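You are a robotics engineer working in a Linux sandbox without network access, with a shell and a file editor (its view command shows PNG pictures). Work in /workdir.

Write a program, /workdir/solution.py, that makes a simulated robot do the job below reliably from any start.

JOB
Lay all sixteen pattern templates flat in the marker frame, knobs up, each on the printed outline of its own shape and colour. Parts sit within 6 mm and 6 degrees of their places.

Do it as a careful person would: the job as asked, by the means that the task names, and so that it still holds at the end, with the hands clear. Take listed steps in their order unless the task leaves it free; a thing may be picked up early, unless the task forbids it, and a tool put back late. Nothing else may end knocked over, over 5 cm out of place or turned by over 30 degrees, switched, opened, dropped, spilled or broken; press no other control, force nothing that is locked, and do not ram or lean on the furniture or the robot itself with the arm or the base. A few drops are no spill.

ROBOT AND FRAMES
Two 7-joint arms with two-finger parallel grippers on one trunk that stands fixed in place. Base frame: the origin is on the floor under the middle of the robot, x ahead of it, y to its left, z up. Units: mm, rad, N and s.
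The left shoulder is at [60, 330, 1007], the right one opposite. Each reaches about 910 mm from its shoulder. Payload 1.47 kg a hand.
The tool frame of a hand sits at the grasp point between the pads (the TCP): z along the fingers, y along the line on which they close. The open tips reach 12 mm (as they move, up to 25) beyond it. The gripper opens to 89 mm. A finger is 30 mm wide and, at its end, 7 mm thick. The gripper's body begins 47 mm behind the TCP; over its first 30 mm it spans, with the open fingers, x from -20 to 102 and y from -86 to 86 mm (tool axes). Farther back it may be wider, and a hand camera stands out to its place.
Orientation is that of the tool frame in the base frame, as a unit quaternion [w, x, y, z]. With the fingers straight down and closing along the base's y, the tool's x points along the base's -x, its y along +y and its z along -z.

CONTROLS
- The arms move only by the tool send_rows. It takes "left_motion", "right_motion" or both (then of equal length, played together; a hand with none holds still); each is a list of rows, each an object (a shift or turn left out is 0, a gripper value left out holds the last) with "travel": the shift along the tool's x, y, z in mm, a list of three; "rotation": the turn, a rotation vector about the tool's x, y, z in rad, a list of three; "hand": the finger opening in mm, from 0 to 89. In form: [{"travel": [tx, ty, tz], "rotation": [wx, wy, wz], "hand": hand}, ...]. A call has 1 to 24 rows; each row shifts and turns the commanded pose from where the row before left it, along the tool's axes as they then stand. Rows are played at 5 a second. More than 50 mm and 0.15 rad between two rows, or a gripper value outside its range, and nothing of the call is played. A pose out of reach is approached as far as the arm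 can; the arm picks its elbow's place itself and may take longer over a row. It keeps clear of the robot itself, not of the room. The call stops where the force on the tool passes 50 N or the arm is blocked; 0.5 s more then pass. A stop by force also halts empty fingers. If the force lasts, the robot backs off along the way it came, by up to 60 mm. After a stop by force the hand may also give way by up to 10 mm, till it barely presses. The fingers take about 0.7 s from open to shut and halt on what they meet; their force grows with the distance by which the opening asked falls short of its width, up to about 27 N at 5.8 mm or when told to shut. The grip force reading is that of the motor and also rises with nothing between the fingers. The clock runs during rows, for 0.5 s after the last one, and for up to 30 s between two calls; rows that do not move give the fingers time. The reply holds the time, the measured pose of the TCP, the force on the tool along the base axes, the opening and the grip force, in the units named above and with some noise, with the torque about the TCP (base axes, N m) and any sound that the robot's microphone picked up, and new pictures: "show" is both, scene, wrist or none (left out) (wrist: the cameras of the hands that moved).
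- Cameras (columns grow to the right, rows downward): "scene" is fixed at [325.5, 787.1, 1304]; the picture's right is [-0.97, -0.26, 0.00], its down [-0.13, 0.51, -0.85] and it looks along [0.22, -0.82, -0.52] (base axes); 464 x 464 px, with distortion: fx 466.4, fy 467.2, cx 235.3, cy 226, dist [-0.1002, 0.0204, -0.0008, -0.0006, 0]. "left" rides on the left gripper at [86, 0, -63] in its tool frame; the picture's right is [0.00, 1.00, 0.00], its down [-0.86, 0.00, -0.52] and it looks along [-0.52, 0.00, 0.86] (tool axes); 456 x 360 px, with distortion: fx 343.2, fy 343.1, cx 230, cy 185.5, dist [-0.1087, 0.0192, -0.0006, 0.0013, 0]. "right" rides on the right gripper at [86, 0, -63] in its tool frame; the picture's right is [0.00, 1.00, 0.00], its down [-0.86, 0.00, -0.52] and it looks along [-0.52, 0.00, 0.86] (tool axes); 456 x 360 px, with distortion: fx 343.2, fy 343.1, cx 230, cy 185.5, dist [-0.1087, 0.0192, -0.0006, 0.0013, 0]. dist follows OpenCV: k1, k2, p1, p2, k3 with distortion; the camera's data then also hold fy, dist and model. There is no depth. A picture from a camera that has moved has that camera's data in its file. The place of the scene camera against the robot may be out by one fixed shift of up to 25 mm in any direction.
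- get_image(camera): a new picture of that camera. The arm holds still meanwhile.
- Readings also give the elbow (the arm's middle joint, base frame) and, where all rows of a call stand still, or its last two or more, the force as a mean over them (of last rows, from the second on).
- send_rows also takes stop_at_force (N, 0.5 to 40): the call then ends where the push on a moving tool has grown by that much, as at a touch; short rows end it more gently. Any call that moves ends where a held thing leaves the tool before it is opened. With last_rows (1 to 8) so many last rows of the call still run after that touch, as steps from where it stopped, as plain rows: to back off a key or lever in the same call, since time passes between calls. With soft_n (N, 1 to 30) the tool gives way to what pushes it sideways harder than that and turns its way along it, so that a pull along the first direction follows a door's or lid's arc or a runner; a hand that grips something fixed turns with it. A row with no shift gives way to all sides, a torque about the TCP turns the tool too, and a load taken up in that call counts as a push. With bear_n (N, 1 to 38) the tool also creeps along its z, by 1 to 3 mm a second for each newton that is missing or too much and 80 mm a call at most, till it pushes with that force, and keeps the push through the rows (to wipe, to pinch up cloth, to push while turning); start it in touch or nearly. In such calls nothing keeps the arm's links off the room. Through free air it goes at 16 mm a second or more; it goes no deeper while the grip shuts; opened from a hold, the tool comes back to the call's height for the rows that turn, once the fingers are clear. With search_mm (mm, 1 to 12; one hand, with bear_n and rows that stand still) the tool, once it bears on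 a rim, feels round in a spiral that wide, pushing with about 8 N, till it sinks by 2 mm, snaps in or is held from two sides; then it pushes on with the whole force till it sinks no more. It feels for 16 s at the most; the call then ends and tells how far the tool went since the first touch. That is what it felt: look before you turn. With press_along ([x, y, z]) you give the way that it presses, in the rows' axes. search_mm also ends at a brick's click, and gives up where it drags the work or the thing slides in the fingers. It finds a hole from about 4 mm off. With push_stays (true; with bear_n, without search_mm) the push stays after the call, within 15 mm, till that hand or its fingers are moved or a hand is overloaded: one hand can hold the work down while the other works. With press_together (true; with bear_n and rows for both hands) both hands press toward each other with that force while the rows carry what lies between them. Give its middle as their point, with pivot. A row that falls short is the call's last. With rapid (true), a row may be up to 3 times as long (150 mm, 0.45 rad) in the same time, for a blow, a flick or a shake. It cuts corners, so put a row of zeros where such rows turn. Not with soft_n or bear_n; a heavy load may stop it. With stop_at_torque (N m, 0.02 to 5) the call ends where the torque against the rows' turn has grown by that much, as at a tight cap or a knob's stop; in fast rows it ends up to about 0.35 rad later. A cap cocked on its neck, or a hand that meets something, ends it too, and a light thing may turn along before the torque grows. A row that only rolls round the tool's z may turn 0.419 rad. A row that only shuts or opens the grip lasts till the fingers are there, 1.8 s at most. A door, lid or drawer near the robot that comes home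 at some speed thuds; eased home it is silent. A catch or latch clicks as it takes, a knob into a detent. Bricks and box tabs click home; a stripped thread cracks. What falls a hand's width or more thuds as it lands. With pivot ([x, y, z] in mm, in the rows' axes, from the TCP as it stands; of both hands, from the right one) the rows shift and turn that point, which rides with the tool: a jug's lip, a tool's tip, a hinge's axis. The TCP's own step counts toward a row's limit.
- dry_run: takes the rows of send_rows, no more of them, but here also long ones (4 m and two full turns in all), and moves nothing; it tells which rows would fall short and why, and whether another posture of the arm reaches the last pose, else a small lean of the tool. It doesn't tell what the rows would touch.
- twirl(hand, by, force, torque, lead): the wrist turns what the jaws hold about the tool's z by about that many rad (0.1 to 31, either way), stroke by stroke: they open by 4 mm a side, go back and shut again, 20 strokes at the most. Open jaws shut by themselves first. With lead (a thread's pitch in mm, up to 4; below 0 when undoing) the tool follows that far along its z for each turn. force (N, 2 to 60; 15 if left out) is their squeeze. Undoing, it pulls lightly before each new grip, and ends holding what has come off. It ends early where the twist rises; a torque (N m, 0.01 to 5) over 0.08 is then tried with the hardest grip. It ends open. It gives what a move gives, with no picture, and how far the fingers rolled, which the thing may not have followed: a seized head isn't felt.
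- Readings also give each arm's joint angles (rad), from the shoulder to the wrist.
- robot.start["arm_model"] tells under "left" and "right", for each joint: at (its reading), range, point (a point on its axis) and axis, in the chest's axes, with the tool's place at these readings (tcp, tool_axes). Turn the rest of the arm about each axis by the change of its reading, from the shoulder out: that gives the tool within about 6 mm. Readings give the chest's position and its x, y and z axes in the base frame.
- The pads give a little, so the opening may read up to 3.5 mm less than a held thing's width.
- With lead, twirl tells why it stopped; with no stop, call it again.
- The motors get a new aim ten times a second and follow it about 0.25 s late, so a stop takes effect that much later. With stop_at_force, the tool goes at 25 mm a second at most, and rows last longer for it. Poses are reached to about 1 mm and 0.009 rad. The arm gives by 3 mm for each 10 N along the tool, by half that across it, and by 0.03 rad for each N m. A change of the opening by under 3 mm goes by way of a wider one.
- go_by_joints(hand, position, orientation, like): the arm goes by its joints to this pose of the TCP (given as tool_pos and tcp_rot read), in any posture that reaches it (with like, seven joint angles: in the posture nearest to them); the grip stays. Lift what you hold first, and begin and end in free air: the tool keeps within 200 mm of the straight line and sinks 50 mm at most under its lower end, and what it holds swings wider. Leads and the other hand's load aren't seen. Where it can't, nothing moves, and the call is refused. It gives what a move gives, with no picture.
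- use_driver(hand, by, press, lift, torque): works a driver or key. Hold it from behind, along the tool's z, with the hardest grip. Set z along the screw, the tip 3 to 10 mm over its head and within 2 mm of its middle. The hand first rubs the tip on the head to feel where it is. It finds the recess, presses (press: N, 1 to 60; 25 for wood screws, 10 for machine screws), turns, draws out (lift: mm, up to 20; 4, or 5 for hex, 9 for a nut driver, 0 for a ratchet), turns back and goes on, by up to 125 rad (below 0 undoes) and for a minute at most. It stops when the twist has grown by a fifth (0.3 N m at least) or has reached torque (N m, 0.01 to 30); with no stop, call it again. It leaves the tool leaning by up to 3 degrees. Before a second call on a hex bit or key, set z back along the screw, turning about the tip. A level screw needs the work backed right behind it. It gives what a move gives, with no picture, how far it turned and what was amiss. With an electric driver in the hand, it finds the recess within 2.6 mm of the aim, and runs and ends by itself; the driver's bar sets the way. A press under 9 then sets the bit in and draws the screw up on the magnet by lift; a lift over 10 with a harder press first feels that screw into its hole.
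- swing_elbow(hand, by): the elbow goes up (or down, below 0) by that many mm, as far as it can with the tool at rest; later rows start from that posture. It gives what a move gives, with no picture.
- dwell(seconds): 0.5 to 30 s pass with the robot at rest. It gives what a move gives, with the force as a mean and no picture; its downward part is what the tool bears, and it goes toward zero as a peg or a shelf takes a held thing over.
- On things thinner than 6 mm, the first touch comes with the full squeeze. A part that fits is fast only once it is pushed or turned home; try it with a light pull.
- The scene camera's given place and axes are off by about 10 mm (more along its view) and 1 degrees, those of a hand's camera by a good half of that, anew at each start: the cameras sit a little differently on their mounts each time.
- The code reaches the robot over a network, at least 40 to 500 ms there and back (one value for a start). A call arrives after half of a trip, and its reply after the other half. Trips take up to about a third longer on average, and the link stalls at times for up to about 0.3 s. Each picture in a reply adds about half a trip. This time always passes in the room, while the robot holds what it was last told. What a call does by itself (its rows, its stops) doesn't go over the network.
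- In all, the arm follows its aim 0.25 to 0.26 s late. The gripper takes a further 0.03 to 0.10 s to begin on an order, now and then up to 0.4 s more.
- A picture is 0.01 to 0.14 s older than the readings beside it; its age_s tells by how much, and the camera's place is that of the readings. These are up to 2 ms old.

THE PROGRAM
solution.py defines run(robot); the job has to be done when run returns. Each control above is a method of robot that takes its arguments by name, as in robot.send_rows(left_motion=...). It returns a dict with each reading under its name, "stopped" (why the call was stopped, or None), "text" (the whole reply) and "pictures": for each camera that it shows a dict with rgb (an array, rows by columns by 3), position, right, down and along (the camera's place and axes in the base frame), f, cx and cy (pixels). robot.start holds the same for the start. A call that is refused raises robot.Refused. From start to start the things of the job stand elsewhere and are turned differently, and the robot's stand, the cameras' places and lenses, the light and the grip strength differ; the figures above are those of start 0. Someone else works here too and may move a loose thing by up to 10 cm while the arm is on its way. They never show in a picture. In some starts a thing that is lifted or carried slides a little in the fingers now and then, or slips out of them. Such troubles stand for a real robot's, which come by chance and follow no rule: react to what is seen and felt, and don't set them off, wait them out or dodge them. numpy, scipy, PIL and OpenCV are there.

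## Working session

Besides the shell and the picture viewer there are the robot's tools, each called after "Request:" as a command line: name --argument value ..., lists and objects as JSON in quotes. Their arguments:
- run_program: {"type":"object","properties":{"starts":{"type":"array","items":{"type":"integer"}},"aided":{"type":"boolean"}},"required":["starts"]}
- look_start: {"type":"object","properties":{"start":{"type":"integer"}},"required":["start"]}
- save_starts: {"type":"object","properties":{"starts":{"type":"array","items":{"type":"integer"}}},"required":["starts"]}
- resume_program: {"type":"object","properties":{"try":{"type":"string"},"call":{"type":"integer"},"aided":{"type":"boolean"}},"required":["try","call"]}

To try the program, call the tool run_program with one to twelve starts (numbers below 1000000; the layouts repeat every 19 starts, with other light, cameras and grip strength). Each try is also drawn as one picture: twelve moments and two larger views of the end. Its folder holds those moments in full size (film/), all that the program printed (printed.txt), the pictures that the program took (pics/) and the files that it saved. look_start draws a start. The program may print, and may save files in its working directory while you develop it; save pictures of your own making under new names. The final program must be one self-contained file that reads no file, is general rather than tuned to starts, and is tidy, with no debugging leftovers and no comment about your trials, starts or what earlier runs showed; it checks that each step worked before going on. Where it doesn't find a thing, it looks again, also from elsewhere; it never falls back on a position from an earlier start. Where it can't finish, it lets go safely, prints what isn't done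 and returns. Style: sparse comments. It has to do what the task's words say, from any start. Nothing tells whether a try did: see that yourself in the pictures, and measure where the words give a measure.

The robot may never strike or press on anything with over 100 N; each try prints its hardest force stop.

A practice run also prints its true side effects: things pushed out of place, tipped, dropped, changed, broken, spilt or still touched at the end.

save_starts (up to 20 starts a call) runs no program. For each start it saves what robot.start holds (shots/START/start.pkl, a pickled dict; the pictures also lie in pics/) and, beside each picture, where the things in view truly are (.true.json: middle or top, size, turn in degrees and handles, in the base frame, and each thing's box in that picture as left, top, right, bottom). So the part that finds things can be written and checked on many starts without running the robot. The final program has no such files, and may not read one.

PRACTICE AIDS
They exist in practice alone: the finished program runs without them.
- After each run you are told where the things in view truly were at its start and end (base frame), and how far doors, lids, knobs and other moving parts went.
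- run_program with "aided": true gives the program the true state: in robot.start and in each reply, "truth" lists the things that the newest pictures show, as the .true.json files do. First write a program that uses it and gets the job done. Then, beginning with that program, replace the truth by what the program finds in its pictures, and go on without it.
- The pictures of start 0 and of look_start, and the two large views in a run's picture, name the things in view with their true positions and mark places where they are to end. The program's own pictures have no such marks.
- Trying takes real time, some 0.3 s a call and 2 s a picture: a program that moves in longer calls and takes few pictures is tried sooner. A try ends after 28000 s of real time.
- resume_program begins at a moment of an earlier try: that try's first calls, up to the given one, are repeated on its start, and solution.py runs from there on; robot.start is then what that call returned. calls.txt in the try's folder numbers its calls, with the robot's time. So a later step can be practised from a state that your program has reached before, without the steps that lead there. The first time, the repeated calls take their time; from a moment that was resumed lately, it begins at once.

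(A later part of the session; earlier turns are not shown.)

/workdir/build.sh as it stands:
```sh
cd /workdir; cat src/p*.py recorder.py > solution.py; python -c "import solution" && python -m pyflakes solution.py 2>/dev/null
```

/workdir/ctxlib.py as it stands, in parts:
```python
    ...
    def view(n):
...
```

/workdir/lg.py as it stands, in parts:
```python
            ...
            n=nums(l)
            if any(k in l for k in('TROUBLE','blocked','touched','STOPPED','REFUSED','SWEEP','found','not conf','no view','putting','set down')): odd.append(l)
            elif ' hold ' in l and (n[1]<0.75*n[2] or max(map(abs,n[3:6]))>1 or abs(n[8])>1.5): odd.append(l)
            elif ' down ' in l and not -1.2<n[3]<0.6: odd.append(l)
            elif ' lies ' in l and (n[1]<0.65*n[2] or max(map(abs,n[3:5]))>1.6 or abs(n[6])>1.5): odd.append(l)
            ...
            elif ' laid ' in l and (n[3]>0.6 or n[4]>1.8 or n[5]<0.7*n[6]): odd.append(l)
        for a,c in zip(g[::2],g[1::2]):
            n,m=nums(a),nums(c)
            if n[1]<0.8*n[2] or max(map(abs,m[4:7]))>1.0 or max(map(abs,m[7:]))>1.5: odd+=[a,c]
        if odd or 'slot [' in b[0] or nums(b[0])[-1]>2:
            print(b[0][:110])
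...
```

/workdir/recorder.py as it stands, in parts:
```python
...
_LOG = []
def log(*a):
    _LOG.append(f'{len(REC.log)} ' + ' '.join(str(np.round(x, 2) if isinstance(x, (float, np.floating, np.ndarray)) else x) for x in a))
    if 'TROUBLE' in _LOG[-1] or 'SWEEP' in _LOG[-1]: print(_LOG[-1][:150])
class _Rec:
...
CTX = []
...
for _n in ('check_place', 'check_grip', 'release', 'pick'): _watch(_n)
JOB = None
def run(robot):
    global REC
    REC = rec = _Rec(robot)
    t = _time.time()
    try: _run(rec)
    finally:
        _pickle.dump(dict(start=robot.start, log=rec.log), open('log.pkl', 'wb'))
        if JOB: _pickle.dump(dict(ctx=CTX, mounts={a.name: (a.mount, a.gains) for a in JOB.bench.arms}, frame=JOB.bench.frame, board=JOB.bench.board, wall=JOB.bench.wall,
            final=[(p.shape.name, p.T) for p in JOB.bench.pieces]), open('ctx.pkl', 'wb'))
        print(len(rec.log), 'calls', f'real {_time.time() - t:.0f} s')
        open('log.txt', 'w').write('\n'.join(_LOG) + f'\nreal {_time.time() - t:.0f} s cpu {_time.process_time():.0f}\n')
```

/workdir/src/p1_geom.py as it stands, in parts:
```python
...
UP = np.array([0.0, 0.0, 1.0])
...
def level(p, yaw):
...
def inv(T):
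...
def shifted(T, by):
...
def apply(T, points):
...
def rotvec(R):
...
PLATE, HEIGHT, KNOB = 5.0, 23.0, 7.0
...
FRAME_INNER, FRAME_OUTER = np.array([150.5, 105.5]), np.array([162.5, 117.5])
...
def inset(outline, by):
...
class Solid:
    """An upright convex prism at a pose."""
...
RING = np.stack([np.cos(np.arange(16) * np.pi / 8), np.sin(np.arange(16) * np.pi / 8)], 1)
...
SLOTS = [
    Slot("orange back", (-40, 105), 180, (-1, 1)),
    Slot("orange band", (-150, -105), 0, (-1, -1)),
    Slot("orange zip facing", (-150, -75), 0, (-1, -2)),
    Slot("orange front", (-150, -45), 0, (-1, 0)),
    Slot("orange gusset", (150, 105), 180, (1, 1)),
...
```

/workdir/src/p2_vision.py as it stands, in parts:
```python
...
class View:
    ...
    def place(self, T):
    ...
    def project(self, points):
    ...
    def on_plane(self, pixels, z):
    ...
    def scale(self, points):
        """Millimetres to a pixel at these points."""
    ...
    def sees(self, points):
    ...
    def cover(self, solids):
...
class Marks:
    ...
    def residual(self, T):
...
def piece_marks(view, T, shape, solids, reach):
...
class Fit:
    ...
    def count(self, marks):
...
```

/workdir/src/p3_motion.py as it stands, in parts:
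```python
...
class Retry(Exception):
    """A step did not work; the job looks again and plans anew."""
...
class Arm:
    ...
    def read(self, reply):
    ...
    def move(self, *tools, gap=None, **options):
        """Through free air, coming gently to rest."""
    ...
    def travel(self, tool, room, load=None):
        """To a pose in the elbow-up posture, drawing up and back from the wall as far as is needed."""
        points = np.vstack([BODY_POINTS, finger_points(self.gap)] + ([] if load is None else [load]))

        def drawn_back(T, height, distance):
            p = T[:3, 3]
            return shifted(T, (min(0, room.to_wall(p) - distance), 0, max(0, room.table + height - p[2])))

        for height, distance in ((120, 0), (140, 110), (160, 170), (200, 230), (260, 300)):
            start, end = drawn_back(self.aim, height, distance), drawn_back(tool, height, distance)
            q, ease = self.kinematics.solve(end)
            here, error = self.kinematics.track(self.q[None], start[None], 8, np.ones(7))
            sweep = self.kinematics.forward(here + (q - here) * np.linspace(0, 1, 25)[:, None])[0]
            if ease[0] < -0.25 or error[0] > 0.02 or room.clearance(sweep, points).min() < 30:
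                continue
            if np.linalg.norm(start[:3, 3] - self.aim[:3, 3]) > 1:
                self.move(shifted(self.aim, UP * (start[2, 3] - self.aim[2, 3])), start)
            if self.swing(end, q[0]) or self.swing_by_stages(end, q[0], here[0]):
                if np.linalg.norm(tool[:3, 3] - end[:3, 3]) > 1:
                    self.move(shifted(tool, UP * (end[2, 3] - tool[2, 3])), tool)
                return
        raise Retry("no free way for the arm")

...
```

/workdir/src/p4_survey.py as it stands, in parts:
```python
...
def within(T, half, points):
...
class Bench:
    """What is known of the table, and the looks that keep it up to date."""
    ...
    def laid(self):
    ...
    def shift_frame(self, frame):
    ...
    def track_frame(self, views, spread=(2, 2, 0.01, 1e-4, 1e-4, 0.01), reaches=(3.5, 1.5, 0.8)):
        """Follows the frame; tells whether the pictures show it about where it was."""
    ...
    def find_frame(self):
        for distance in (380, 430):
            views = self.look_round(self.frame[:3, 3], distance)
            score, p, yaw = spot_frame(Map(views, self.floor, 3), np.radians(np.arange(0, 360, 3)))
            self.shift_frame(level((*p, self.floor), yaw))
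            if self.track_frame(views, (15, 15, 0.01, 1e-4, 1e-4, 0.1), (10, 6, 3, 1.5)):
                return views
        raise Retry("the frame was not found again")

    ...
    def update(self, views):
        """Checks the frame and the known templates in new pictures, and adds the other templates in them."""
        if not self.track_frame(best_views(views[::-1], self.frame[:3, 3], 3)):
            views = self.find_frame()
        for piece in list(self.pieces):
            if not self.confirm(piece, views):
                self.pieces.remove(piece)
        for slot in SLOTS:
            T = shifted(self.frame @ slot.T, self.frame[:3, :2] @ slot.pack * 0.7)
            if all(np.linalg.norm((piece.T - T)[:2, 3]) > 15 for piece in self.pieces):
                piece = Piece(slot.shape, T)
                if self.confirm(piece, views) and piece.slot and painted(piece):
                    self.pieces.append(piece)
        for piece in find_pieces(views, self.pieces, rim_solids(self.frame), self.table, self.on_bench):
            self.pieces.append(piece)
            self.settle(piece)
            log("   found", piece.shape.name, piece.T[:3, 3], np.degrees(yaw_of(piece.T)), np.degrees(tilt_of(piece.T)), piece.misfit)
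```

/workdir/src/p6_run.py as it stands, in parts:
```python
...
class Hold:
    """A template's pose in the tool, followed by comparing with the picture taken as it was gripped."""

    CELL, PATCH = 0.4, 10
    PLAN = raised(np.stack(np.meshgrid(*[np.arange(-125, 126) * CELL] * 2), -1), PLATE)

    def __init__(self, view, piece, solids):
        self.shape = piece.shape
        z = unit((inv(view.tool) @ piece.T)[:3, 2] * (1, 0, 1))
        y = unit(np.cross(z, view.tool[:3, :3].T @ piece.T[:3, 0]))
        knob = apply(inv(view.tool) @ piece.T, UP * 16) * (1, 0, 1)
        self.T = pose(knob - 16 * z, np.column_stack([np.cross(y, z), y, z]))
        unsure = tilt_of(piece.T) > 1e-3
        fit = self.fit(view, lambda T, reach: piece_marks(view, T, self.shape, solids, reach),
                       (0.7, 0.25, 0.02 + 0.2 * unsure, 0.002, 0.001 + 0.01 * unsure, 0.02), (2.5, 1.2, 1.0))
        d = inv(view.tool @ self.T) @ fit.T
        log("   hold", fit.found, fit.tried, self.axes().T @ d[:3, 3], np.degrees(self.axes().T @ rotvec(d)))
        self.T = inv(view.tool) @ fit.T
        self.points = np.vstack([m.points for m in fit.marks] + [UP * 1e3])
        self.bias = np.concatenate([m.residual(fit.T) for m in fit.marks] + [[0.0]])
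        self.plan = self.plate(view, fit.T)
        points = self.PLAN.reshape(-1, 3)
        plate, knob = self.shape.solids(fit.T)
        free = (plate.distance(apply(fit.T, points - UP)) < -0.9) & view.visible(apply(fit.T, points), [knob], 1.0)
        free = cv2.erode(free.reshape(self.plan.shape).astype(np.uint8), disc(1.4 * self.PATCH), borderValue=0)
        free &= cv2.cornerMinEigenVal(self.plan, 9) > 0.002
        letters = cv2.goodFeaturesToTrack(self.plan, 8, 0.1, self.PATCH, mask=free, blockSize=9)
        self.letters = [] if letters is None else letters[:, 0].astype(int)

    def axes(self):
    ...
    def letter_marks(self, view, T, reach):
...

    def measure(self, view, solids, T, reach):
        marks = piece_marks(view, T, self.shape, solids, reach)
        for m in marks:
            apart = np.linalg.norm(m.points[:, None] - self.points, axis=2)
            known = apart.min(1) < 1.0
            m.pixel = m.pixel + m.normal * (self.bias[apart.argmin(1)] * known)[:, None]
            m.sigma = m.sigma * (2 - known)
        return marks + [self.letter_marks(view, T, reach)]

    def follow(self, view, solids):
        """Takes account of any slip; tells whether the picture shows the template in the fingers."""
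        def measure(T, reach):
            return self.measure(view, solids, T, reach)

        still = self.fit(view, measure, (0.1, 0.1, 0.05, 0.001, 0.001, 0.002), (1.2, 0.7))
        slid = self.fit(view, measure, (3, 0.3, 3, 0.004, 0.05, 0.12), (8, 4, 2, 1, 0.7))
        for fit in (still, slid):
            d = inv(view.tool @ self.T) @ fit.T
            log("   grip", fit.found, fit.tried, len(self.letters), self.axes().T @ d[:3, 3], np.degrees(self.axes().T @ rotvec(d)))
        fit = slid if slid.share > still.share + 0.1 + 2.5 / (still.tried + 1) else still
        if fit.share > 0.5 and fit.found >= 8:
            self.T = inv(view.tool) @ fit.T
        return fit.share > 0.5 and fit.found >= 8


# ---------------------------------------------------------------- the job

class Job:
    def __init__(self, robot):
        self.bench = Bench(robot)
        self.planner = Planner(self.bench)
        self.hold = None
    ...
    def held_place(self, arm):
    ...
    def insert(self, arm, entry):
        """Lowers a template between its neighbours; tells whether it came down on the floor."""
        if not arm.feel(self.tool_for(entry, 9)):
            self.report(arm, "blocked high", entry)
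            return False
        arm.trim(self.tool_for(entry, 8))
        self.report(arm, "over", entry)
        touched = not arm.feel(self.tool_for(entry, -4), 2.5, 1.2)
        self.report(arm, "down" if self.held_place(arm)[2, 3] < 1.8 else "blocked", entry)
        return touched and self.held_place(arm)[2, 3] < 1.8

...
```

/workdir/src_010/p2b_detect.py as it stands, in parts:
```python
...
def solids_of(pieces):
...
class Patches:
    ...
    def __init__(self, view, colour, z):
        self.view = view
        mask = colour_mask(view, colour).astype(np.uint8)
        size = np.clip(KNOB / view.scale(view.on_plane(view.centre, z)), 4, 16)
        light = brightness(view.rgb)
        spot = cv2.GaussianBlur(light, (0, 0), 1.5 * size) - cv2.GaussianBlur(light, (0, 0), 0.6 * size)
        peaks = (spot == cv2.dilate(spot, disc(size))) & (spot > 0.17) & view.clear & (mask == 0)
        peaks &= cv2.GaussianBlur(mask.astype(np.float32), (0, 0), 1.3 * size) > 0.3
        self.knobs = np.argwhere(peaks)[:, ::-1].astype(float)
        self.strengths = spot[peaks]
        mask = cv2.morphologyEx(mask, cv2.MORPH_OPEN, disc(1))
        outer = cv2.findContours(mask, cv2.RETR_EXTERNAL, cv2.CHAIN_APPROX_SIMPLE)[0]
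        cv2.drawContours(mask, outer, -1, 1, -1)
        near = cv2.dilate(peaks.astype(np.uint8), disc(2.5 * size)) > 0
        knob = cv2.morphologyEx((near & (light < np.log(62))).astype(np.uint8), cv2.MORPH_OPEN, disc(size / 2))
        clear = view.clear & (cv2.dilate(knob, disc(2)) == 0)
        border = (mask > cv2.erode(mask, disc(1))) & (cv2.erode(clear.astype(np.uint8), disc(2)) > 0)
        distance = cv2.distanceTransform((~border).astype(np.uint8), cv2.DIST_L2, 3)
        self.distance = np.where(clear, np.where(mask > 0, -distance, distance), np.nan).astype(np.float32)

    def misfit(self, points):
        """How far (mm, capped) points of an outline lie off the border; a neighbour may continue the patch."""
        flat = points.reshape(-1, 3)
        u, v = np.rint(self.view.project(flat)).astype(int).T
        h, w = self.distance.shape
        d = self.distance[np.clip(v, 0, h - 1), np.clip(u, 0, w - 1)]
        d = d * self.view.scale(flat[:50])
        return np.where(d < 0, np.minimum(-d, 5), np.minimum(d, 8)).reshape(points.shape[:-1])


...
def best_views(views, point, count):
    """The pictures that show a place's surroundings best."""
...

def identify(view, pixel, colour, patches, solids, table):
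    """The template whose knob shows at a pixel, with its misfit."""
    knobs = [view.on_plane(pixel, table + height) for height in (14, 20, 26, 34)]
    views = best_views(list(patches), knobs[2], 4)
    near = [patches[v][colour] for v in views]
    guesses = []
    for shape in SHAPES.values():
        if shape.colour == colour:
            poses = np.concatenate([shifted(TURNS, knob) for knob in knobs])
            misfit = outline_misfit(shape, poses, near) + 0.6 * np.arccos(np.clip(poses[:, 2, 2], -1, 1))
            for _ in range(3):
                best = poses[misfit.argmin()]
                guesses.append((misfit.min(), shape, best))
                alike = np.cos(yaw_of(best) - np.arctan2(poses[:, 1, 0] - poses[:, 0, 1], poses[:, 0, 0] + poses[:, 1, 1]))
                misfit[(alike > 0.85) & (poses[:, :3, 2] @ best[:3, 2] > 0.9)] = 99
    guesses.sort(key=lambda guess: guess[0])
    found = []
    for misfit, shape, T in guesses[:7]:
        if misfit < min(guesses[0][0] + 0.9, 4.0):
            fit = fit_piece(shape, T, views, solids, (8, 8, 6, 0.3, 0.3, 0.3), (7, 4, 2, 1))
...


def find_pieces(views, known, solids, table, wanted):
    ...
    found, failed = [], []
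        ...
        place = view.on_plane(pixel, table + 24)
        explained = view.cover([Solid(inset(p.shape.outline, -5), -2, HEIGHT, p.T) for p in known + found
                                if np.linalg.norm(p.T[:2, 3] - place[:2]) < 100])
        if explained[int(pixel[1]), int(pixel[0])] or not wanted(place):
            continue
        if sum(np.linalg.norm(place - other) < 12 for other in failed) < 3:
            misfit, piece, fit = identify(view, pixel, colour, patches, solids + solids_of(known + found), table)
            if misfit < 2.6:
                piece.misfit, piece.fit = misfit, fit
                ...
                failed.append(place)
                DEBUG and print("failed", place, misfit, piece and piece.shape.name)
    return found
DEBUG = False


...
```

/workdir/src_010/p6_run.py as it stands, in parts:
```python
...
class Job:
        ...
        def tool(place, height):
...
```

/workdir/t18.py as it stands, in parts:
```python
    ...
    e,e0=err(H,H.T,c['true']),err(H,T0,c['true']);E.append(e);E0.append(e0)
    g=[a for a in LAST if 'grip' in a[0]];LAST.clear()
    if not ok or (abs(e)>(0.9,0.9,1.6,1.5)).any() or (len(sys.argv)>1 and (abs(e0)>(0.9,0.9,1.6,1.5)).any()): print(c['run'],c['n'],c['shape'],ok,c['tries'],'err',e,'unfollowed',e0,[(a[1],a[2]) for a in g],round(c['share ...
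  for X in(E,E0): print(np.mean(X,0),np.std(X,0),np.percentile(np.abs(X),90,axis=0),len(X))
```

```bash
cd /workdir; python - <<'E'
p='src/p6_run.py';s=open(p).read()
s=s.replace('''        self.points = np.vstack([m.points for m in fit.marks] + [UP * 1e3])
        self.bias = np.concatenate([m.residual(fit.T) for m in fit.marks] + [[0.0]])
''','')
a=s.index("    def measure(self, view, solids, T, reach):");b=s.index("# ---------------------------------------------------------------- the job")
s=s[:a]+'''    def follow(self, view, solids):
        """Takes account of any slip; tells whether the picture shows the template in the fingers."""
        def measure(T, reach):
            marks = piece_marks(view, T, self.shape, solids, reach)
            for m in marks:
                m.sigma = np.hypot(m.sigma, 0.45)
            return marks + [self.letter_marks(view, T, reach)]

        fit = self.fit(view, measure, (0.1, 0.1, 0.05, 0.001, 0.001, 0.002), (1.2, 0.7))
        log("   grip", fit.found, fit.tried, len(self.letters))
        for spread in self.SLIPS:
            slid = self.fit(view, measure, spread, (8, 4, 2, 1, 0.7))
            d = inv(view.tool @ self.T) @ slid.T
            log("   slip", slid.found, slid.tried, self.axes().T @ d[:3, 3], np.degrees(self.axes().T @ rotvec(d)))
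            if slid.share > fit.share + 0.06 + 2 / (fit.tried + 1) and (inv(view.tool @ self.T) @ slid.T)[2, 3] < 0.8:
                fit = slid
        if fit.share > 0.55 and fit.found >= 8:
            self.T = inv(view.tool) @ fit.T
        return fit.share > 0.55 and fit.found >= 8


'''+s[b:]
s=s.replace('''    CELL, PATCH = 0.4, 10
''','''    CELL, PATCH = 0.4, 10
    SLIPS = ((0.15, 0.1, 0.05, 0.001, 0.001, 0.12), (0.15, 0.1, 3, 0.002, 0.004, 0.12), (3, 0.3, 3, 0.004, 0.05, 0.12))
''')
open(p,'w').write(s)
E
sed -i "s/if 'grip' in a\[0\]\]/if 'grip' in a[0] or 'slip' in a[0]]/; s/(abs(e)>(0.9,0.9,1.6,1.5)).any() or (len(sys.argv)>1 and (abs(e0)>(0.9,0.9,1.6,1.5)).any())/(abs(e)>(1.3,1.5,1.0,1.2)).any() or (len(sys.argv)>1 and (abs(e-e0)>0.6).any()) or max(a[1]\/a[2] for a in g)<0.7/" t18.py; python t18.py 1
```

```text
011_start0 142 orange front True 1 err [-0.16 -0.19 -0.08 -0.03] unfollowed [-0.47 -0.2  -0.1  -2.48] [(26, 36), (31, 33), (31, 33), (31, 33)] 1.0
011_start5 378 teal band True 1 err [ 0.16 -0.31 -0.5   0.66] unfollowed [ 0.21 -0.3  -0.5   0.65] [(23, 36), (21, 36), (23, 36), (25, 36)] 1.0
011_start8 225 orange tab True 1 err [-1.23  0.01 -1.37  0.12] unfollowed [-1.16  0.01  0.14  0.04] [(12, 19), (12, 19), (16, 20), (16, 19)] 0.97
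012_start1 122 orange zip facing True 1 err [ 1.15 -0.88  0.01  0.23] unfollowed [ 1.65 -1.02 -0.02  2.3 ] [(31, 63), (59, 69), (57, 70), (63, 66)] 1.0
012_start1 146 orange front True 1 err [ 0.21 -0.3   1.06 -0.04] unfollowed [-0.46 -0.26  1.04 -2.63] [(26, 37), (31, 34), (35, 37), (37, 38)] 0.85
012_start1 250 orange tab True 4 err [-0.14 -0.16 -0.1  -0.89] unfollowed [-0.21 -0.17 -0.11 10.61] [(16, 22), (21, 22), (21, 22), (21, 22)] 1.0
012_start1 349 teal gusset True 1 err [ 0.17 -0.22  0.91 -0.4 ] unfollowed [ 0.13 -0.2   0.19  0.07] [(28, 43), (32, 43), (30, 43), (34, 43)] 1.0
012_start1 415 teal zip facing True 1 err [ 0.37 -0.01 -0.34  0.34] unfollowed [ 0.39 -0.1  -0.33  3.53] [(30, 59), (51, 58), (49, 57), (51, 57)] 0.84
012_start1 435 teal band True 1 err [-0.79 -0.33 -0.06  0.46] unfollowed [-0.88 -0.4  -0.08 -0.36] [(33, 38), (38, 38), (38, 38), (38, 38)] 1.0
012_start1 513 teal front True 1 err [-0.53  0.25  0.15 -0.29] unfollowed [-0.39  0.12  2.38 -0.17] [(40, 58), (26, 55), (53, 58), (53, 58)] 0.94
012_start10 169 orange gusset True 1 err [ 1.94 -1.02  0.19 -0.21] unfollowed [ 2.04 -0.97  0.21 -0.22] [(76, 77), (76, 77), (76, 77), (76, 77)] 1.0
012_start11 195 orange gusset True 2 err [ 2.41  1.46  0.   -0.7 ] unfollowed [ 2.17  1.41  5.75 -0.62] [(30, 63), (14, 62), (62, 63), (61, 63)] 1.0
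012_start11 292 teal gusset True 3 err [-0.25  0.52 -0.04  0.09] unfollowed [-0.05  0.4  -0.57 -0.58] [(38, 51), (37, 51), (38, 51), (44, 52)] 0.88
012_start4 260 orange tab True 1 err [ 1.37 -0.09 -0.9  -0.58] unfollowed [ 1.34 -0.08 -0.92 -0.59] [(23, 28), (23, 28), (23, 28), (28, 28)] 0.98
012_start4 312 teal gusset True 1 err [ 0.89  0.43  1.28 -0.14] unfollowed [ 2.44  0.48  0.67 -0.34] [(9, 26), (13, 25), (20, 26), (23, 27)] 0.91
012_start4 430 teal back True 1 err [-0.44 -0.79  0.16 -0.01] unfollowed [-0.29 -1.11  4.94  0.41] [(22, 55), (19, 59), (43, 54), (54, 57)] 0.98
012_start6 100 orange band True 1 err [ 1.52 -0.85 -0.51 -0.4 ] unfollowed [ 1.51 -0.93 -0.52 -0.38] [(54, 56), (54, 56), (54, 56), (54, 56)] 0.98
012_start6 184 orange gusset True 1 err [ 0.7  -1.96 -0.04 -0.19] unfollowed [ 0.75 -1.97 -0.05 -0.24] [(52, 53), (53, 53), (53, 53), (53, 53)] 0.97
012_start6 255 orange tab True 1 err [-0.02  0.43 -1.3  -0.29] unfollowed [ 0.02  0.47 -1.3  -0.3 ] [(14, 19), (12, 18), (12, 18), (15, 20)] 0.97
012_start7 148 orange front True 1 err [ 2.23 -0.14 -0.11  0.03] unfollowed [ 1.98 -0.11 -0.12  2.45] [(25, 33), (32, 36), (32, 36), (32, 36)] 0.99
012_start7 261 teal gusset True 1 err [-1.41  1.28 -0.08  0.21] unfollowed [-1.38  1.27 -0.09  0.21] [(32, 47), (30, 47), (31, 47), (39, 45)] 0.94
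012_start7 307 orange flap True 1 err [-0.74 -0.01 -0.24 -0.43] unfollowed [-0.22  0.06  4.57 -0.8 ] [(13, 39), (13, 33), (32, 51), (33, 44)] 0.97
012_start7 388 teal flap True 3 err [ 0.42  0.   -0.67  1.27] unfollowed [ 0.25  0.04 -0.68  6.62] [(10, 44), (34, 42), (39, 41), (41, 42)] 0.95
012_start9 283 orange tab False 4 err [ 0.31  0.25  0.23 -0.18] unfollowed [ 0.31  0.25  0.23 -0.18] [(9, 18), (12, 20), (13, 20), (14, 19)] 1.0
012_start9 493 teal flap True 1 err [-1.36  0.8  -1.09 -0.09] unfollowed [-1.26  0.73 -1.1  -0.11] [(41, 51), (43, 51), (46, 51), (48, 51)] 1.0
[ 0.06  0.05 -0.03 -0.03] [0.56 0.48 0.31 0.34] [0.84 0.85 0.42 0.56] 181
[0.09 0.04 0.06 0.08] [0.59 0.49 0.73 1.08] [0.89 0.97 0.47 0.67] 181
```

```bash
cd /workdir; cat > st.py <<'E'
import sys,glob,re
import numpy as np
np.set_printoptions(suppress=True,precision=2,linewidth=170)
def nums(s): return [float(x) for x in re.findall(r'-?\d+\.?\d*(?:e-?\d+)?',s)]
for r in sys.argv[1:]:
    L=sum((open(d+'/log.txt').read().split('\n') for d in sorted(glob.glob(f'runs/{r}*'))),[])
    g=lambda k:np.array([nums(l) for l in L if f' {k} ' in l and 'set down' not in l])
    a=g('lies');print(r,'lies',len(a),'xy',np.percentile(np.hypot(a[:,3],a[:,4]),[50,90,98,100]),'yaw',np.percentile(abs(a[:,6]),[50,90,98,100]))
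    print(' entry gap',np.percentile([nums(l)[3] for l in L if ' berths ' in l],[0,2,10,50]),'down z',np.percentile(g('down')[:,3],[0,2,50,98,100]),'packs',len(g('packed')))
    print(' blocked z',sorted(round(nums(l)[3],1) for l in L if ' blocked' in l))
E
python st.py 011 012; python lg.py 012_start7 | grep -v " grip "; grep -A22 "^1[23][0-9] orange front" runs/012_start7/log.txt | sed 's/  */ /g' | head -14
```

```text
011 lies 64 xy [0.75 1.81 2.   2.54] yaw [0.15 0.7  1.48 2.24]
 entry gap [-0.28 -0.28  0.11  2.43] down z [-1.26 -1.02  0.    1.15  2.75] packs 65
 blocked z [4.0, 4.0, 4.5, 4.9, 5.1, 5.3]
012 lies 113 xy [0.36 1.01 1.22 1.33] yaw [0.1  0.45 0.75 1.37]
 entry gap [1.14 1.76 2.09 2.47] down z [-1.31 -0.82  0.01  1.12  1.74] packs 154
 blocked z [1.9, 2.1, 2.2, 2.4, 2.5, 2.5, 2.6, 2.8, 2.9, 2.9, 2.9, 3.0, 3.0, 3.2, 5.0, 5.7, 6.7, 6.9, 7.3, 7.9, 8.3]
== runs/012_start7 ['real 720 s cpu 36']
31 calibration [663.66  12.07 759.87] 0.28 [5, 5]
found 16
91 orange band left slot 1 lean 10.0 cost 0.0
137 orange front right slot 3 lean 10.0 cost 0.0
179 orange gusset left slot 5 lean 20.0 cost 0.0
     187 hold 56 83 [-0.42 -0.36 -0.02] [ 0.07 0.02 -0.03]
202 orange tab left slot 6 lean 40.0 cost 1.61
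     211 hold 10 17 [-0.12 -0.04 -0. ] [-0. -0. 0.07]
225 orange tab right slot 7 lean 40.0 cost 1.0
     234 hold 9 15 [ 0.29 -0.09 0.06] [ 0.01 -0.22 0.53]
249 teal gusset right slot 8 lean 30.0 cost 0.2
     265 down [0.72 0.44 0.66] [ 0.07 0.28 -0.32] [-0.1 0. 0.8]
269 teal gusset left slot 9 lean 20.0 cost 0.37
293 orange flap right slot 10 lean 20.0 cost 0.33
337 teal band left slot 12 lean 20.0 cost 0.0
360 teal flap right slot 13 lean 10.0 cost 0.3
     369 hold 36 61 [-0.36 -0.25 -0. ] [-0.04 0. 0.69]
     378 blocked [-0.57 -0.44 1.85] [-0.11 0.05 -0.18] [0.8 0. 0.4]
     386 blocked [-0.18 -0.35 6.74] [ 0.05 0.05 -0.2 ] [-0.7 0.3 1.1]
     394 down [-0.81 0.21 1.74] [ 0.05 0.05 -0.18] [0.4 0.6 0.4]
137 orange front right slot 3 lean 10.0 cost 0.0
140 place 409 422 0.9 [ 0.22 0.22 -0.37] 0.61
144 gripped 14.3 [ 0.71 0.06 -0.9 ]
144 hold 56 67 [-0.15 -0.1 -0.01] [-0.02 -0.01 -0. ]
148 grip 23 33 4 [0.26 0.54 0.03] [-0.01 0.03 -0.31]
148 grip 32 36 4 [ 0.17 -0.08 0.07] [ 0.01 0.35 -2.48]
148 frame 179 191 [ 0.26 -0.04] -0.02
148 berths [ 1.05 -0.15] 1.99 [-0.9 -0. ] 0.1
151 over [-0.18 0.14 8.16] [ 0.07 -0.29 -0.13] [-0.3 -1. -1.5]
152 down [ 1.5 0.43 -0.05] [ 0.07 -0.17 -0.14] [0.5 0.1 0.7]
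153 packed [ 1.11 -0.09 0.12] [-0.18 0.3 0.3 ] [ 0.3 -0.8 -0.1]
154 packed [-0.07 -0.41 0.95] [ 0.18 -0.18 -0. ] [ 2.8 0.3 -1.1]
157 frame 240 247 [-0.05 -0.05] -0.02
157 lies 66 67 [-0.09 -0.6 -0. ] 0.04
```

```bash
cd /workdir; cp -r src src_012; python - <<'E'
def sub(p,*pairs):
    s=open(p).read()
    for a,b in pairs:
        assert s.count(a)==1,(p,a,s.count(a))
        s=s.replace(a,b)
    open(p,'w').write(s)
sub('src/p6_run.py',
('''        log("   grip", fit.found, fit.tried, len(self.letters))
''','''        log("   grip", fit.found, fit.tried, len(self.letters))
        seen = fit.share > 0.55 and fit.found >= 8
'''),
('''            if slid.share > fit.share + 0.06''','''            seen |= slid.share > 0.6 and slid.found >= 10
            if slid.share > fit.share + 0.06'''),
('''        if fit.share > 0.55 and fit.found >= 8:
            self.T = inv(view.tool) @ fit.T
        return fit.share > 0.55 and fit.found >= 8
''','''        if seen:
            self.T = inv(view.tool) @ fit.T
        return seen
'''),
('[2, 3] < 1.8 else "blocked"','[2, 3] < 2.4 else "blocked"'),
('self.held_place(arm)[2, 3] < 1.8','self.held_place(arm)[2, 3] < 2.4'))
sub('src/p3_motion.py',
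('''        for height, distance in ((120, 0)''','''        def over(T):
            return drawn_back(T, 120, -np.inf)

        for height, distance in ((120, 0)'''),
("self.move(shifted(self.aim, UP * (start[2, 3] - self.aim[2, 3])), start)","self.move(over(self.aim), start)"),
("self.move(shifted(tool, UP * (end[2, 3] - tool[2, 3])), tool)","self.move(over(tool), tool)"))
sub('src/p4_survey.py',
('''        if not self.track_frame(best_views(views[::-1], self.frame[:3, 3], 3)):
            views = self.find_frame()
''','''        on_frame = best_views(views[::-1], self.frame[:3, 3], 3)
        if on_frame and not self.track_frame(on_frame):
            views = self.find_frame()
'''),
('''            self.shift_frame(level((*p, self.floor), yaw))
            if self.track_frame(views, (15, 15, 0.01, 1e-4, 1e-4, 0.1), (10, 6, 3, 1.5)):
                return views
''','''            if views:
                self.shift_frame(level((*p, self.floor), yaw))
                if self.track_frame(views, (15, 15, 0.01, 1e-4, 1e-4, 0.1), (10, 6, 3, 1.5)):
                    return views
'''))
sub('src/p2b_detect.py',
('''        self.knobs = np.argwhere(peaks)[:, ::-1].astype(float)
        self.strengths = spot[peaks]
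''','''        self.knobs, self.spot = np.argwhere(peaks)[:, ::-1].astype(float), spot
        self.strengths = spot[peaks]
'''),
('''    def misfit(self, points):''','''    def at(self, picture, points):
        u, v = np.rint(self.view.project(points)).astype(int).T
        return picture[np.clip(v, 0, picture.shape[0] - 1), np.clip(u, 0, picture.shape[1] - 1)]

    def darkness(self, points):
        return np.where(self.view.sees(points), np.minimum(self.at(self.spot, points), 0.6), 0.1)

    def misfit(self, points):'''),
('''        u, v = np.rint(self.view.project(flat)).astype(int).T
        h, w = self.distance.shape
        d = self.distance[np.clip(v, 0, h - 1), np.clip(u, 0, w - 1)]
        d = d * self.view.scale(flat[:50])
''','''        d = self.at(self.distance, flat) * self.view.scale(flat[:50])
'''),
('''def identify(view, pixel, colour, patches, solids, table):
    """The template whose knob shows at a pixel, with its misfit."""
    knobs = [view.on_plane(pixel, table + height) for height in (14, 20, 26, 34)]
    views = best_views(list(patches), knobs[2], 4)
    near = [patches[v][colour] for v in views]
    guesses = []
''','''def knob_places(view, pixel, near, table):
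    """Where along its ray a dark spot may be, the likeliest first."""
    heights = np.arange(8, 57, 6)
    points = np.array([view.on_plane(pixel, table + height) for height in heights])
    return points[np.argsort(0.002 * abs(heights - 22) - sum(p.darkness(points) for p in near))[:4]]


def identify(knobs, colour, near, solids):
    """The template that fits the patches best with its knob at one of these places, and its misfit."""
    views, guesses = [p.view for p in near], []
'''),
('''        explained = view.cover([Solid(inset(p.shape.outline, -5), -2, HEIGHT, p.T) for p in known + found
                                if np.linalg.norm(p.T[:2, 3] - place[:2]) < 100])
        if explained[int(pixel[1]), int(pixel[0])] or not wanted(place):
            continue
        if sum(np.linalg.norm(place - other) < 12 for other in failed) < 3:
            misfit, piece, fit = identify(view, pixel, colour, patches, solids + solids_of(known + found), table)
''','''        close = [p for p in known + found if np.linalg.norm(p.T[:2, 3] - place[:2]) < 130]
        at = int(pixel[1]), int(pixel[0])
        if view.cover([Solid(RING * (KNOB + 4), 0, HEIGHT + 2, p.T) for p in close])[at] or not wanted(place):
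            continue
        near = [patches[v][colour] for v in best_views(views, place, 4) or [view]]
        places = knob_places(view, pixel, near, table)
        beneath = [p for p in close if p.shape.colour == colour
                   and view.cover([Solid(inset(p.shape.outline, -5), -2, PLATE + 2, p.T)])[at]]
        if beneath and (min(apply(inv(p.T), places[0])[2] for p in beneath) < PLATE + 7
                        or sum(p.darkness(places[:1])[0] > 0.17 for p in near) < 2):
            continue
        if sum(np.linalg.norm(place - other) < 12 for other in failed) < 3:
            misfit, piece, fit = identify(places, colour, near, solids + solids_of(known + found))
'''),
('DEBUG and print("failed", place, misfit, piece and piece.shape.name)','log("   unknown", places[0], colour, misfit, piece and piece.shape.name, len(beneath))'),
('''DEBUG = False
''',''))
s=open('recorder.py').read()
s=s.replace("JOB = None\n",'''JOB = None
DROP = 0.0
_carry, _send, _rng = Arm.carry, Arm.send, np.random.default_rng()
def carry(s, *a):
    s.dropping = JOB.hold and _rng.random() < DROP and not getattr(JOB, 'dropped', {}).get(len(JOB.bench.laid()))
    try: _carry(s, *a)
    finally: s.dropping = False
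def send(s, path, gap=None, **o):
    if getattr(s, 'dropping', False):
        ks = [k for k in range(2, len(path) - 4) if within(JOB.bench.frame, FRAME_OUTER + 10, apply(path[k] @ JOB.held, UP))]
        if ks:
            k = _rng.choice(ks); first = max(0, k + 4 - 24)
            if first: _send(s, path[:first])
            rows = s.rows(path[first:k + 4]); rows[k - first - 1]['hand'] = 28.0
            s.read(s.robot.send_rows(**{s.name + '_motion': rows})); s.aim = s.tool if s.reply['stopped'] else path[k + 3]
            JOB.dropped = {len(JOB.bench.laid()): 1}; JOB.hold.T = inv(s.tool) @ path[k + 1] @ JOB.held
            raise Retry('practice drop')
    return _send(s, path, gap, **o)
Arm.carry, Arm.send = carry, send
_update = Bench.update
def update(s, views):
    e = dict(kind='update', n=len(REC.log), views=[v.n for v in views], before=[(p.shape.name, p.T, p.slot and SLOTS.index(p.slot)) for p in s.pieces], frame=s.frame)
    try: _update(s, views)
    finally: e['after'] = [(p.shape.name, p.T, p.slot and SLOTS.index(p.slot)) for p in s.pieces]; CTX.append(e)
Bench.update = update
_view = Arm.view
def view(s):
    v = _view(s); v.n = len(REC.log); return v
Arm.view = view
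''')
s=s.replace("if 'TROUBLE' in _LOG[-1] or 'SWEEP' in _LOG[-1]: print(_LOG[-1][:150])","if ('TROUBLE' in _LOG[-1] and 'practice' not in _LOG[-1]) or 'SWEEP' in _LOG[-1]: print(_LOG[-1][:80])")
open('recorder.py','w').write(s)
s=open('lg.py').read()
a=s.index("        for a,c in zip(g[::2],g[1::2]):");b=s.index("        if odd or")
s=s[:a]+'''        for i,l in enumerate(b):
            if ' grip ' in l and nums(l)[1]<0.66*nums(l)[2]: odd+=[l,max(b[i+1:i+4],key=lambda l:nums(l)[1]/max(nums(l)[2],1))]
'''+s[b:]
s=s.replace("'SWEEP','found'","'SWEEP','unknown','found'").replace("n[1]<0.75*n[2] or max(map(abs,n[3:6]))>1 ","n[1]<0.55*n[2] or max(map(abs,n[3:6]))>1.5 ").replace("-1.2<n[3]<0.6","-1.5<n[3]<1.5")
open('lg.py','w').write(s)
E
cat build.sh; (timeout 550 python t3.py 0 1 2 3 4 5 6 7 8 9 > t3a.txt 2>&1 &  timeout 550 python t3.py 10 11 12 13 14 15 16 17 18 > t3b.txt 2>&1; wait); cat t3a.txt t3b.txt | cut -c1-150
```

```text
cd /workdir; cat src/p*.py recorder.py > solution.py; python -c "import solution" && python -m pyflakes solution.py 2>/dev/null
   unknown [ 771.95 -440.54  796.  ] teal 6.73 teal flap 1
   unknown [ 531.99 -517.02  760.  ] orange 5.62 orange flap 0
   unknown [ 471.69 -512.13  772.  ] orange 5.86 orange front 1
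   unknown [ 529.85 -517.87  760.  ] orange 5.71 orange tab 1
   unknown [ 480.25 -513.96  766.  ] orange 6.26 orange tab 1
   unknown [ 574.41 -343.54  754.  ] orange 99 None 0
   unknown [ 451.03 -495.32  790.  ] orange 6.21 orange tab 1
0 board 62770 [12.34 -1.42] -1.0 wall [ 34.37 845.     0.  ] n 16 5.6 20.8
    teal gusset [616.37 391.19 748.02] yaw 56.7 tilt 15.1 mis 0.92 0.99 | ('teal gusset', 56.0, 16, 737.0)
   unknown [ 357.36 -518.52  748.  ] orange 99 None 0
   unknown [ 466.55 -192.36  778.  ] orange 99 None 1
   unknown [ 576.24 -296.88  784.  ] teal 99 None 1
   unknown [443.8  262.92 766.  ] orange 99 None 1
   unknown [ 667.9  -296.97  760.  ] orange 99 None 0
1 board 63749 [11.71 -0.5 ] -1.0 wall [ 33.58 744.5    0.  ] n 16 4.6 18.6
   unknown [803.04 251.87 766.  ] orange 5.6 orange tab 1
   unknown [803.21 257.62 766.  ] orange 4.85 orange tab 1
   unknown [ 608.55 -375.34  766.  ] orange 99 None 1
   unknown [803.8  282.27 766.  ] orange 4.09 orange tab 1
   unknown [ 578.49 -326.72  772.  ] orange 99 None 1
   unknown [ 769.22 -149.61  754.  ] orange 99 None 0
   unknown [ 782.45 -101.83  748.  ] orange 99 None 0
   unknown [ 772.44 -138.18  754.  ] orange 99 None 0
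2 board 62238 [11.78 -0.23] 0.0 wall [ 32.44 845.     0.  ] n 16 3.9 26.3
   unknown [685.67 249.02 784.  ] teal 99 None 1
   unknown [ 713.05 -125.59  760.  ] orange 99 None 1
   unknown [738.24 -80.07 754.  ] orange 99 None 1
   unknown [ 398.82 -176.21  772.  ] teal 99 None 1
   unknown [673.78 -52.35 754.  ] orange 99 None 0
3 board 66884 [10.65 -1.01] 1.5 wall [ 32.34 744.5    0.  ] n 16 5.0 13.9
   unknown [ 448.47 -518.34  748.  ] orange 99 None 0
   unknown [ 503.99 -249.55  766.  ] orange 99 None 1
4 board 61609 [-90.55   8.5 ] -0.5 wall [ 26.45 744.5    0.  ] n 16 6.5 24.1
   unknown [ 745.34 -408.19  778.  ] teal 99 None 1
   unknown [ 775.61 -373.52  760.  ] orange 4.84 orange tab 0
   unknown [736.43 250.57 760.  ] orange 99 None 0
5 board 62800 [-45.55  29.62] 1.0 wall [ 33.41 845.     0.  ] n 16 5.8 13.2
    orange zip facing [ 448.62 -462.23  751.32] yaw 72.4 tilt 25.8 mis 0.76 0.99 | ('orange zip facing', -106.0, 22, 740.0)
   unknown [ 556.78 -134.79  796.  ] teal 99 None 1
6 board 50362 [-54.05  -5.68] -0.5 wall [ 32.88 744.5    0.  ] n 15 5.0 15.9
    teal gusset [ 443.37 -503.12  743.88] yaw -155.5 tilt 0.9 mis 0.85 1.0 | ('teal gusset', -156.0, 0, 740.0)
    orange band [355.63 226.62 752.07] yaw -43.4 tilt 4.7 mis 1.16 0.94 | ('orange band', 137.0, 0, 752.0)
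7 board 61013 [-41.54   5.92] -1.0 wall [ 30.09 843.5    0.  ] n 16 7.1 17.6
   unknown [ 571.35 -538.42  790.  ] orange 99 None 1
   unknown [636.25 155.98 760.  ] orange 6.43 orange tab 0
   unknown [808.06 189.69 778.  ] teal 99 None 1
8 board 71418 [10.57  0.66] -1.5 wall [ 32.93 894.5    0.  ] n 16 4.6 17.1
    teal gusset [ 853.76 -407.45  749.74] yaw -20.4 tilt 27.9 mis 1.4 0.96 | ('teal gusset', -23.0, 30, 734.0)
   unknown [741.38 154.35 754.  ] orange 6.48 orange tab 1
   unknown [694.6  431.55 766.  ] orange 99 None 0
   unknown [504.62 459.96 790.  ] teal 99 None 1
   unknown [ 679.59 -360.14  754.  ] orange 99 None 0
   unknown [621.05 -91.65 784.  ] teal 99 None 1
   unknown [621.23 -62.27 778.  ] teal 99 None 1
9 board 65676 [12.65  1.47] 0.5 wall [ 31.14 744.5    0.  ] n 16 5.5 4.6
    teal zip facing [340.34 263.99 748.62] yaw 102.7 tilt 2.1 mis 0.7 1.0 | ('teal zip facing', 103.0, 0, 752.0)
   unknown [ 741.54 -346.24  748.  ] orange 99 None 0
   unknown [732.59 357.78 766.  ] orange 4.45 orange tab 1
   unknown [673.71  71.03 796.  ] teal 99 None 1
   unknown [ 673.69 -124.11  778.  ] teal 99 None 1
10 board 58898 [10.93 -1.12] 1.0 wall [ 31.08 794.     0.  ] n 16 8.4 17.4
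   unknown [541.95 409.68 766.  ] teal 99 None 1
   unknown [ 576.43 -274.28  766.  ] teal 99 None 1
   unknown [ 576.26 -276.14  766.  ] teal 99 None 1
   unknown [ 466.62 -183.39  778.  ] orange 99 None 1
   unknown [ 576.8  -278.33  766.  ] teal 99 None 1
11 board 64600 [11.99 -1.93] -1.0 wall [ 32.01 744.5    0.  ] n 16 4.2 16.5
    teal band [707.73  12.87 748.23] yaw 130.2 tilt 13.4 mis 0.87 1.0 | ('teal band', -51.0, 14, 738.0)
   unknown [438.3  252.74 760.  ] orange 5.59 orange tab 0
   unknown [438.42 251.47 760.  ] orange 6.18 orange tab 0
   unknown [437.76 259.12 766.  ] orange 5.63 orange tab 0
   unknown [648.9  292.41 778.  ] teal 99 None 1
   unknown [623.46 -26.04 772.  ] teal 99 None 1
12 board 68348 [12.13 -0.72] -0.5 wall [ 33.74 744.5    0.  ] n 16 5.5 23.8
   unknown [716.96 275.37 766.  ] orange 99 None 1
   unknown [716.34 279.07 766.  ] orange 99 None 1
   unknown [409.84 161.23 766.  ] orange 99 None 1
   unknown [621.12 -25.79 772.  ] teal 99 None 1
   unknown [620.34  30.77 772.  ] teal 99 None 1
   unknown [624.32  88.07 796.  ] teal 99 None 1
   unknown [620.06 -33.24 772.  ] teal 99 None 1
13 board 64968 [11.27  0.8 ] -0.5 wall [ 34.51 744.5    0.  ] n 16 6.3 11.2
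   unknown [804.74 357.43 772.  ] orange 5.09 orange tab 1
   unknown [561.74 421.33 796.  ] teal 99 None 1
   unknown [ 769.33 -218.68  760.  ] orange 4.87 orange tab 0
   unknown [ 769.52 -281.07  760.  ] orange 6.27 orange tab 0
   unknown [510.01 172.44 766.  ] orange 99 None 1
14 board 74259 [11.   -1.12] -0.5 wall [ 32.04 845.     0.  ] n 16 4.7 30.8
   unknown [495.21 138.6  790.  ] orange 99 None 0
15 board 63550 [11.49 -1.65] -1.0 wall [ 27.12 794.     0.  ] n 16 5.8 11.2
   unknown [ 331.11 -209.32  760.  ] orange 3.67 orange tab 0
   unknown [ 663.7  -134.92  784.  ] teal 99 None 1
   unknown [ 715.86 -171.85  760.  ] orange 6.44 orange tab 0
   unknown [628.72 396.25 748.  ] orange 99 None 0
16 board 62501 [12.64 -0.04] -3.0 wall [ 30.76 744.5    0.  ] n 15 6.3 14.9
    teal gusset [ 353.6  -353.36  742.34] yaw -127.7 tilt 1.1 mis 1.04 1.0 | ('teal gusset', -128.0, 0, 752.0)
   unknown [ 687.59 -439.81  766.  ] teal 99 None 1
   unknown [ 583.17 -278.41  766.  ] teal 99 None 1
   unknown [ 496.98 -250.01  760.  ] orange 7.77 orange back 0
   unknown [ 675.65 -258.66  766.  ] orange 99 None 1
   unknown [415.48 153.33 766.  ] orange 99 None 1
   unknown [637.75 229.   748.  ] orange 99 None 0
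   unknown [636.3  252.77 748.  ] orange 99 None 0
   unknown [ 677.19 -282.42  760.  ] orange 6.64 orange zip facing 0
17 board 70412 [11.85  0.82] 0.0 wall [ 29.43 744.5    0.  ] n 16 5.5 22.1
   unknown [ 890.66 -338.69  766.  ] orange 5.53 orange tab 1
   unknown [ 891.97 -340.93  766.  ] orange 4.37 orange tab 1
   unknown [562.41 112.46 760.  ] orange 6.27 orange band 0
18 board 61708 [  8.77 -47.07] 0.0 wall [ 28.8 894.5   0. ] n 16 6.6 20.2
    orange zip facing [ 596.09 -593.99  741.98] yaw 3.6 tilt 4.5 mis 1.12 0.95 | ('orange zip facing', 4.0, 0, 740.0)
```

```bash
cd /workdir; cat > build.sh <<'E'
cd /workdir; cat src/p*.py recorder.py | sed "s/^DROP = 0.0/DROP = ${1:-0.0}/" > solution.py; python -c "import solution" && python -m pyflakes solution.py 2>/dev/null
E
sh build.sh 0.6; grep -n "^DROP" solution.py; df -h /workdir | tail -1; du -sh runs
```

```text
1868:DROP = 0.6
/dev/vda        252G  3.1G   79G   4% /
1.6G	runs
```

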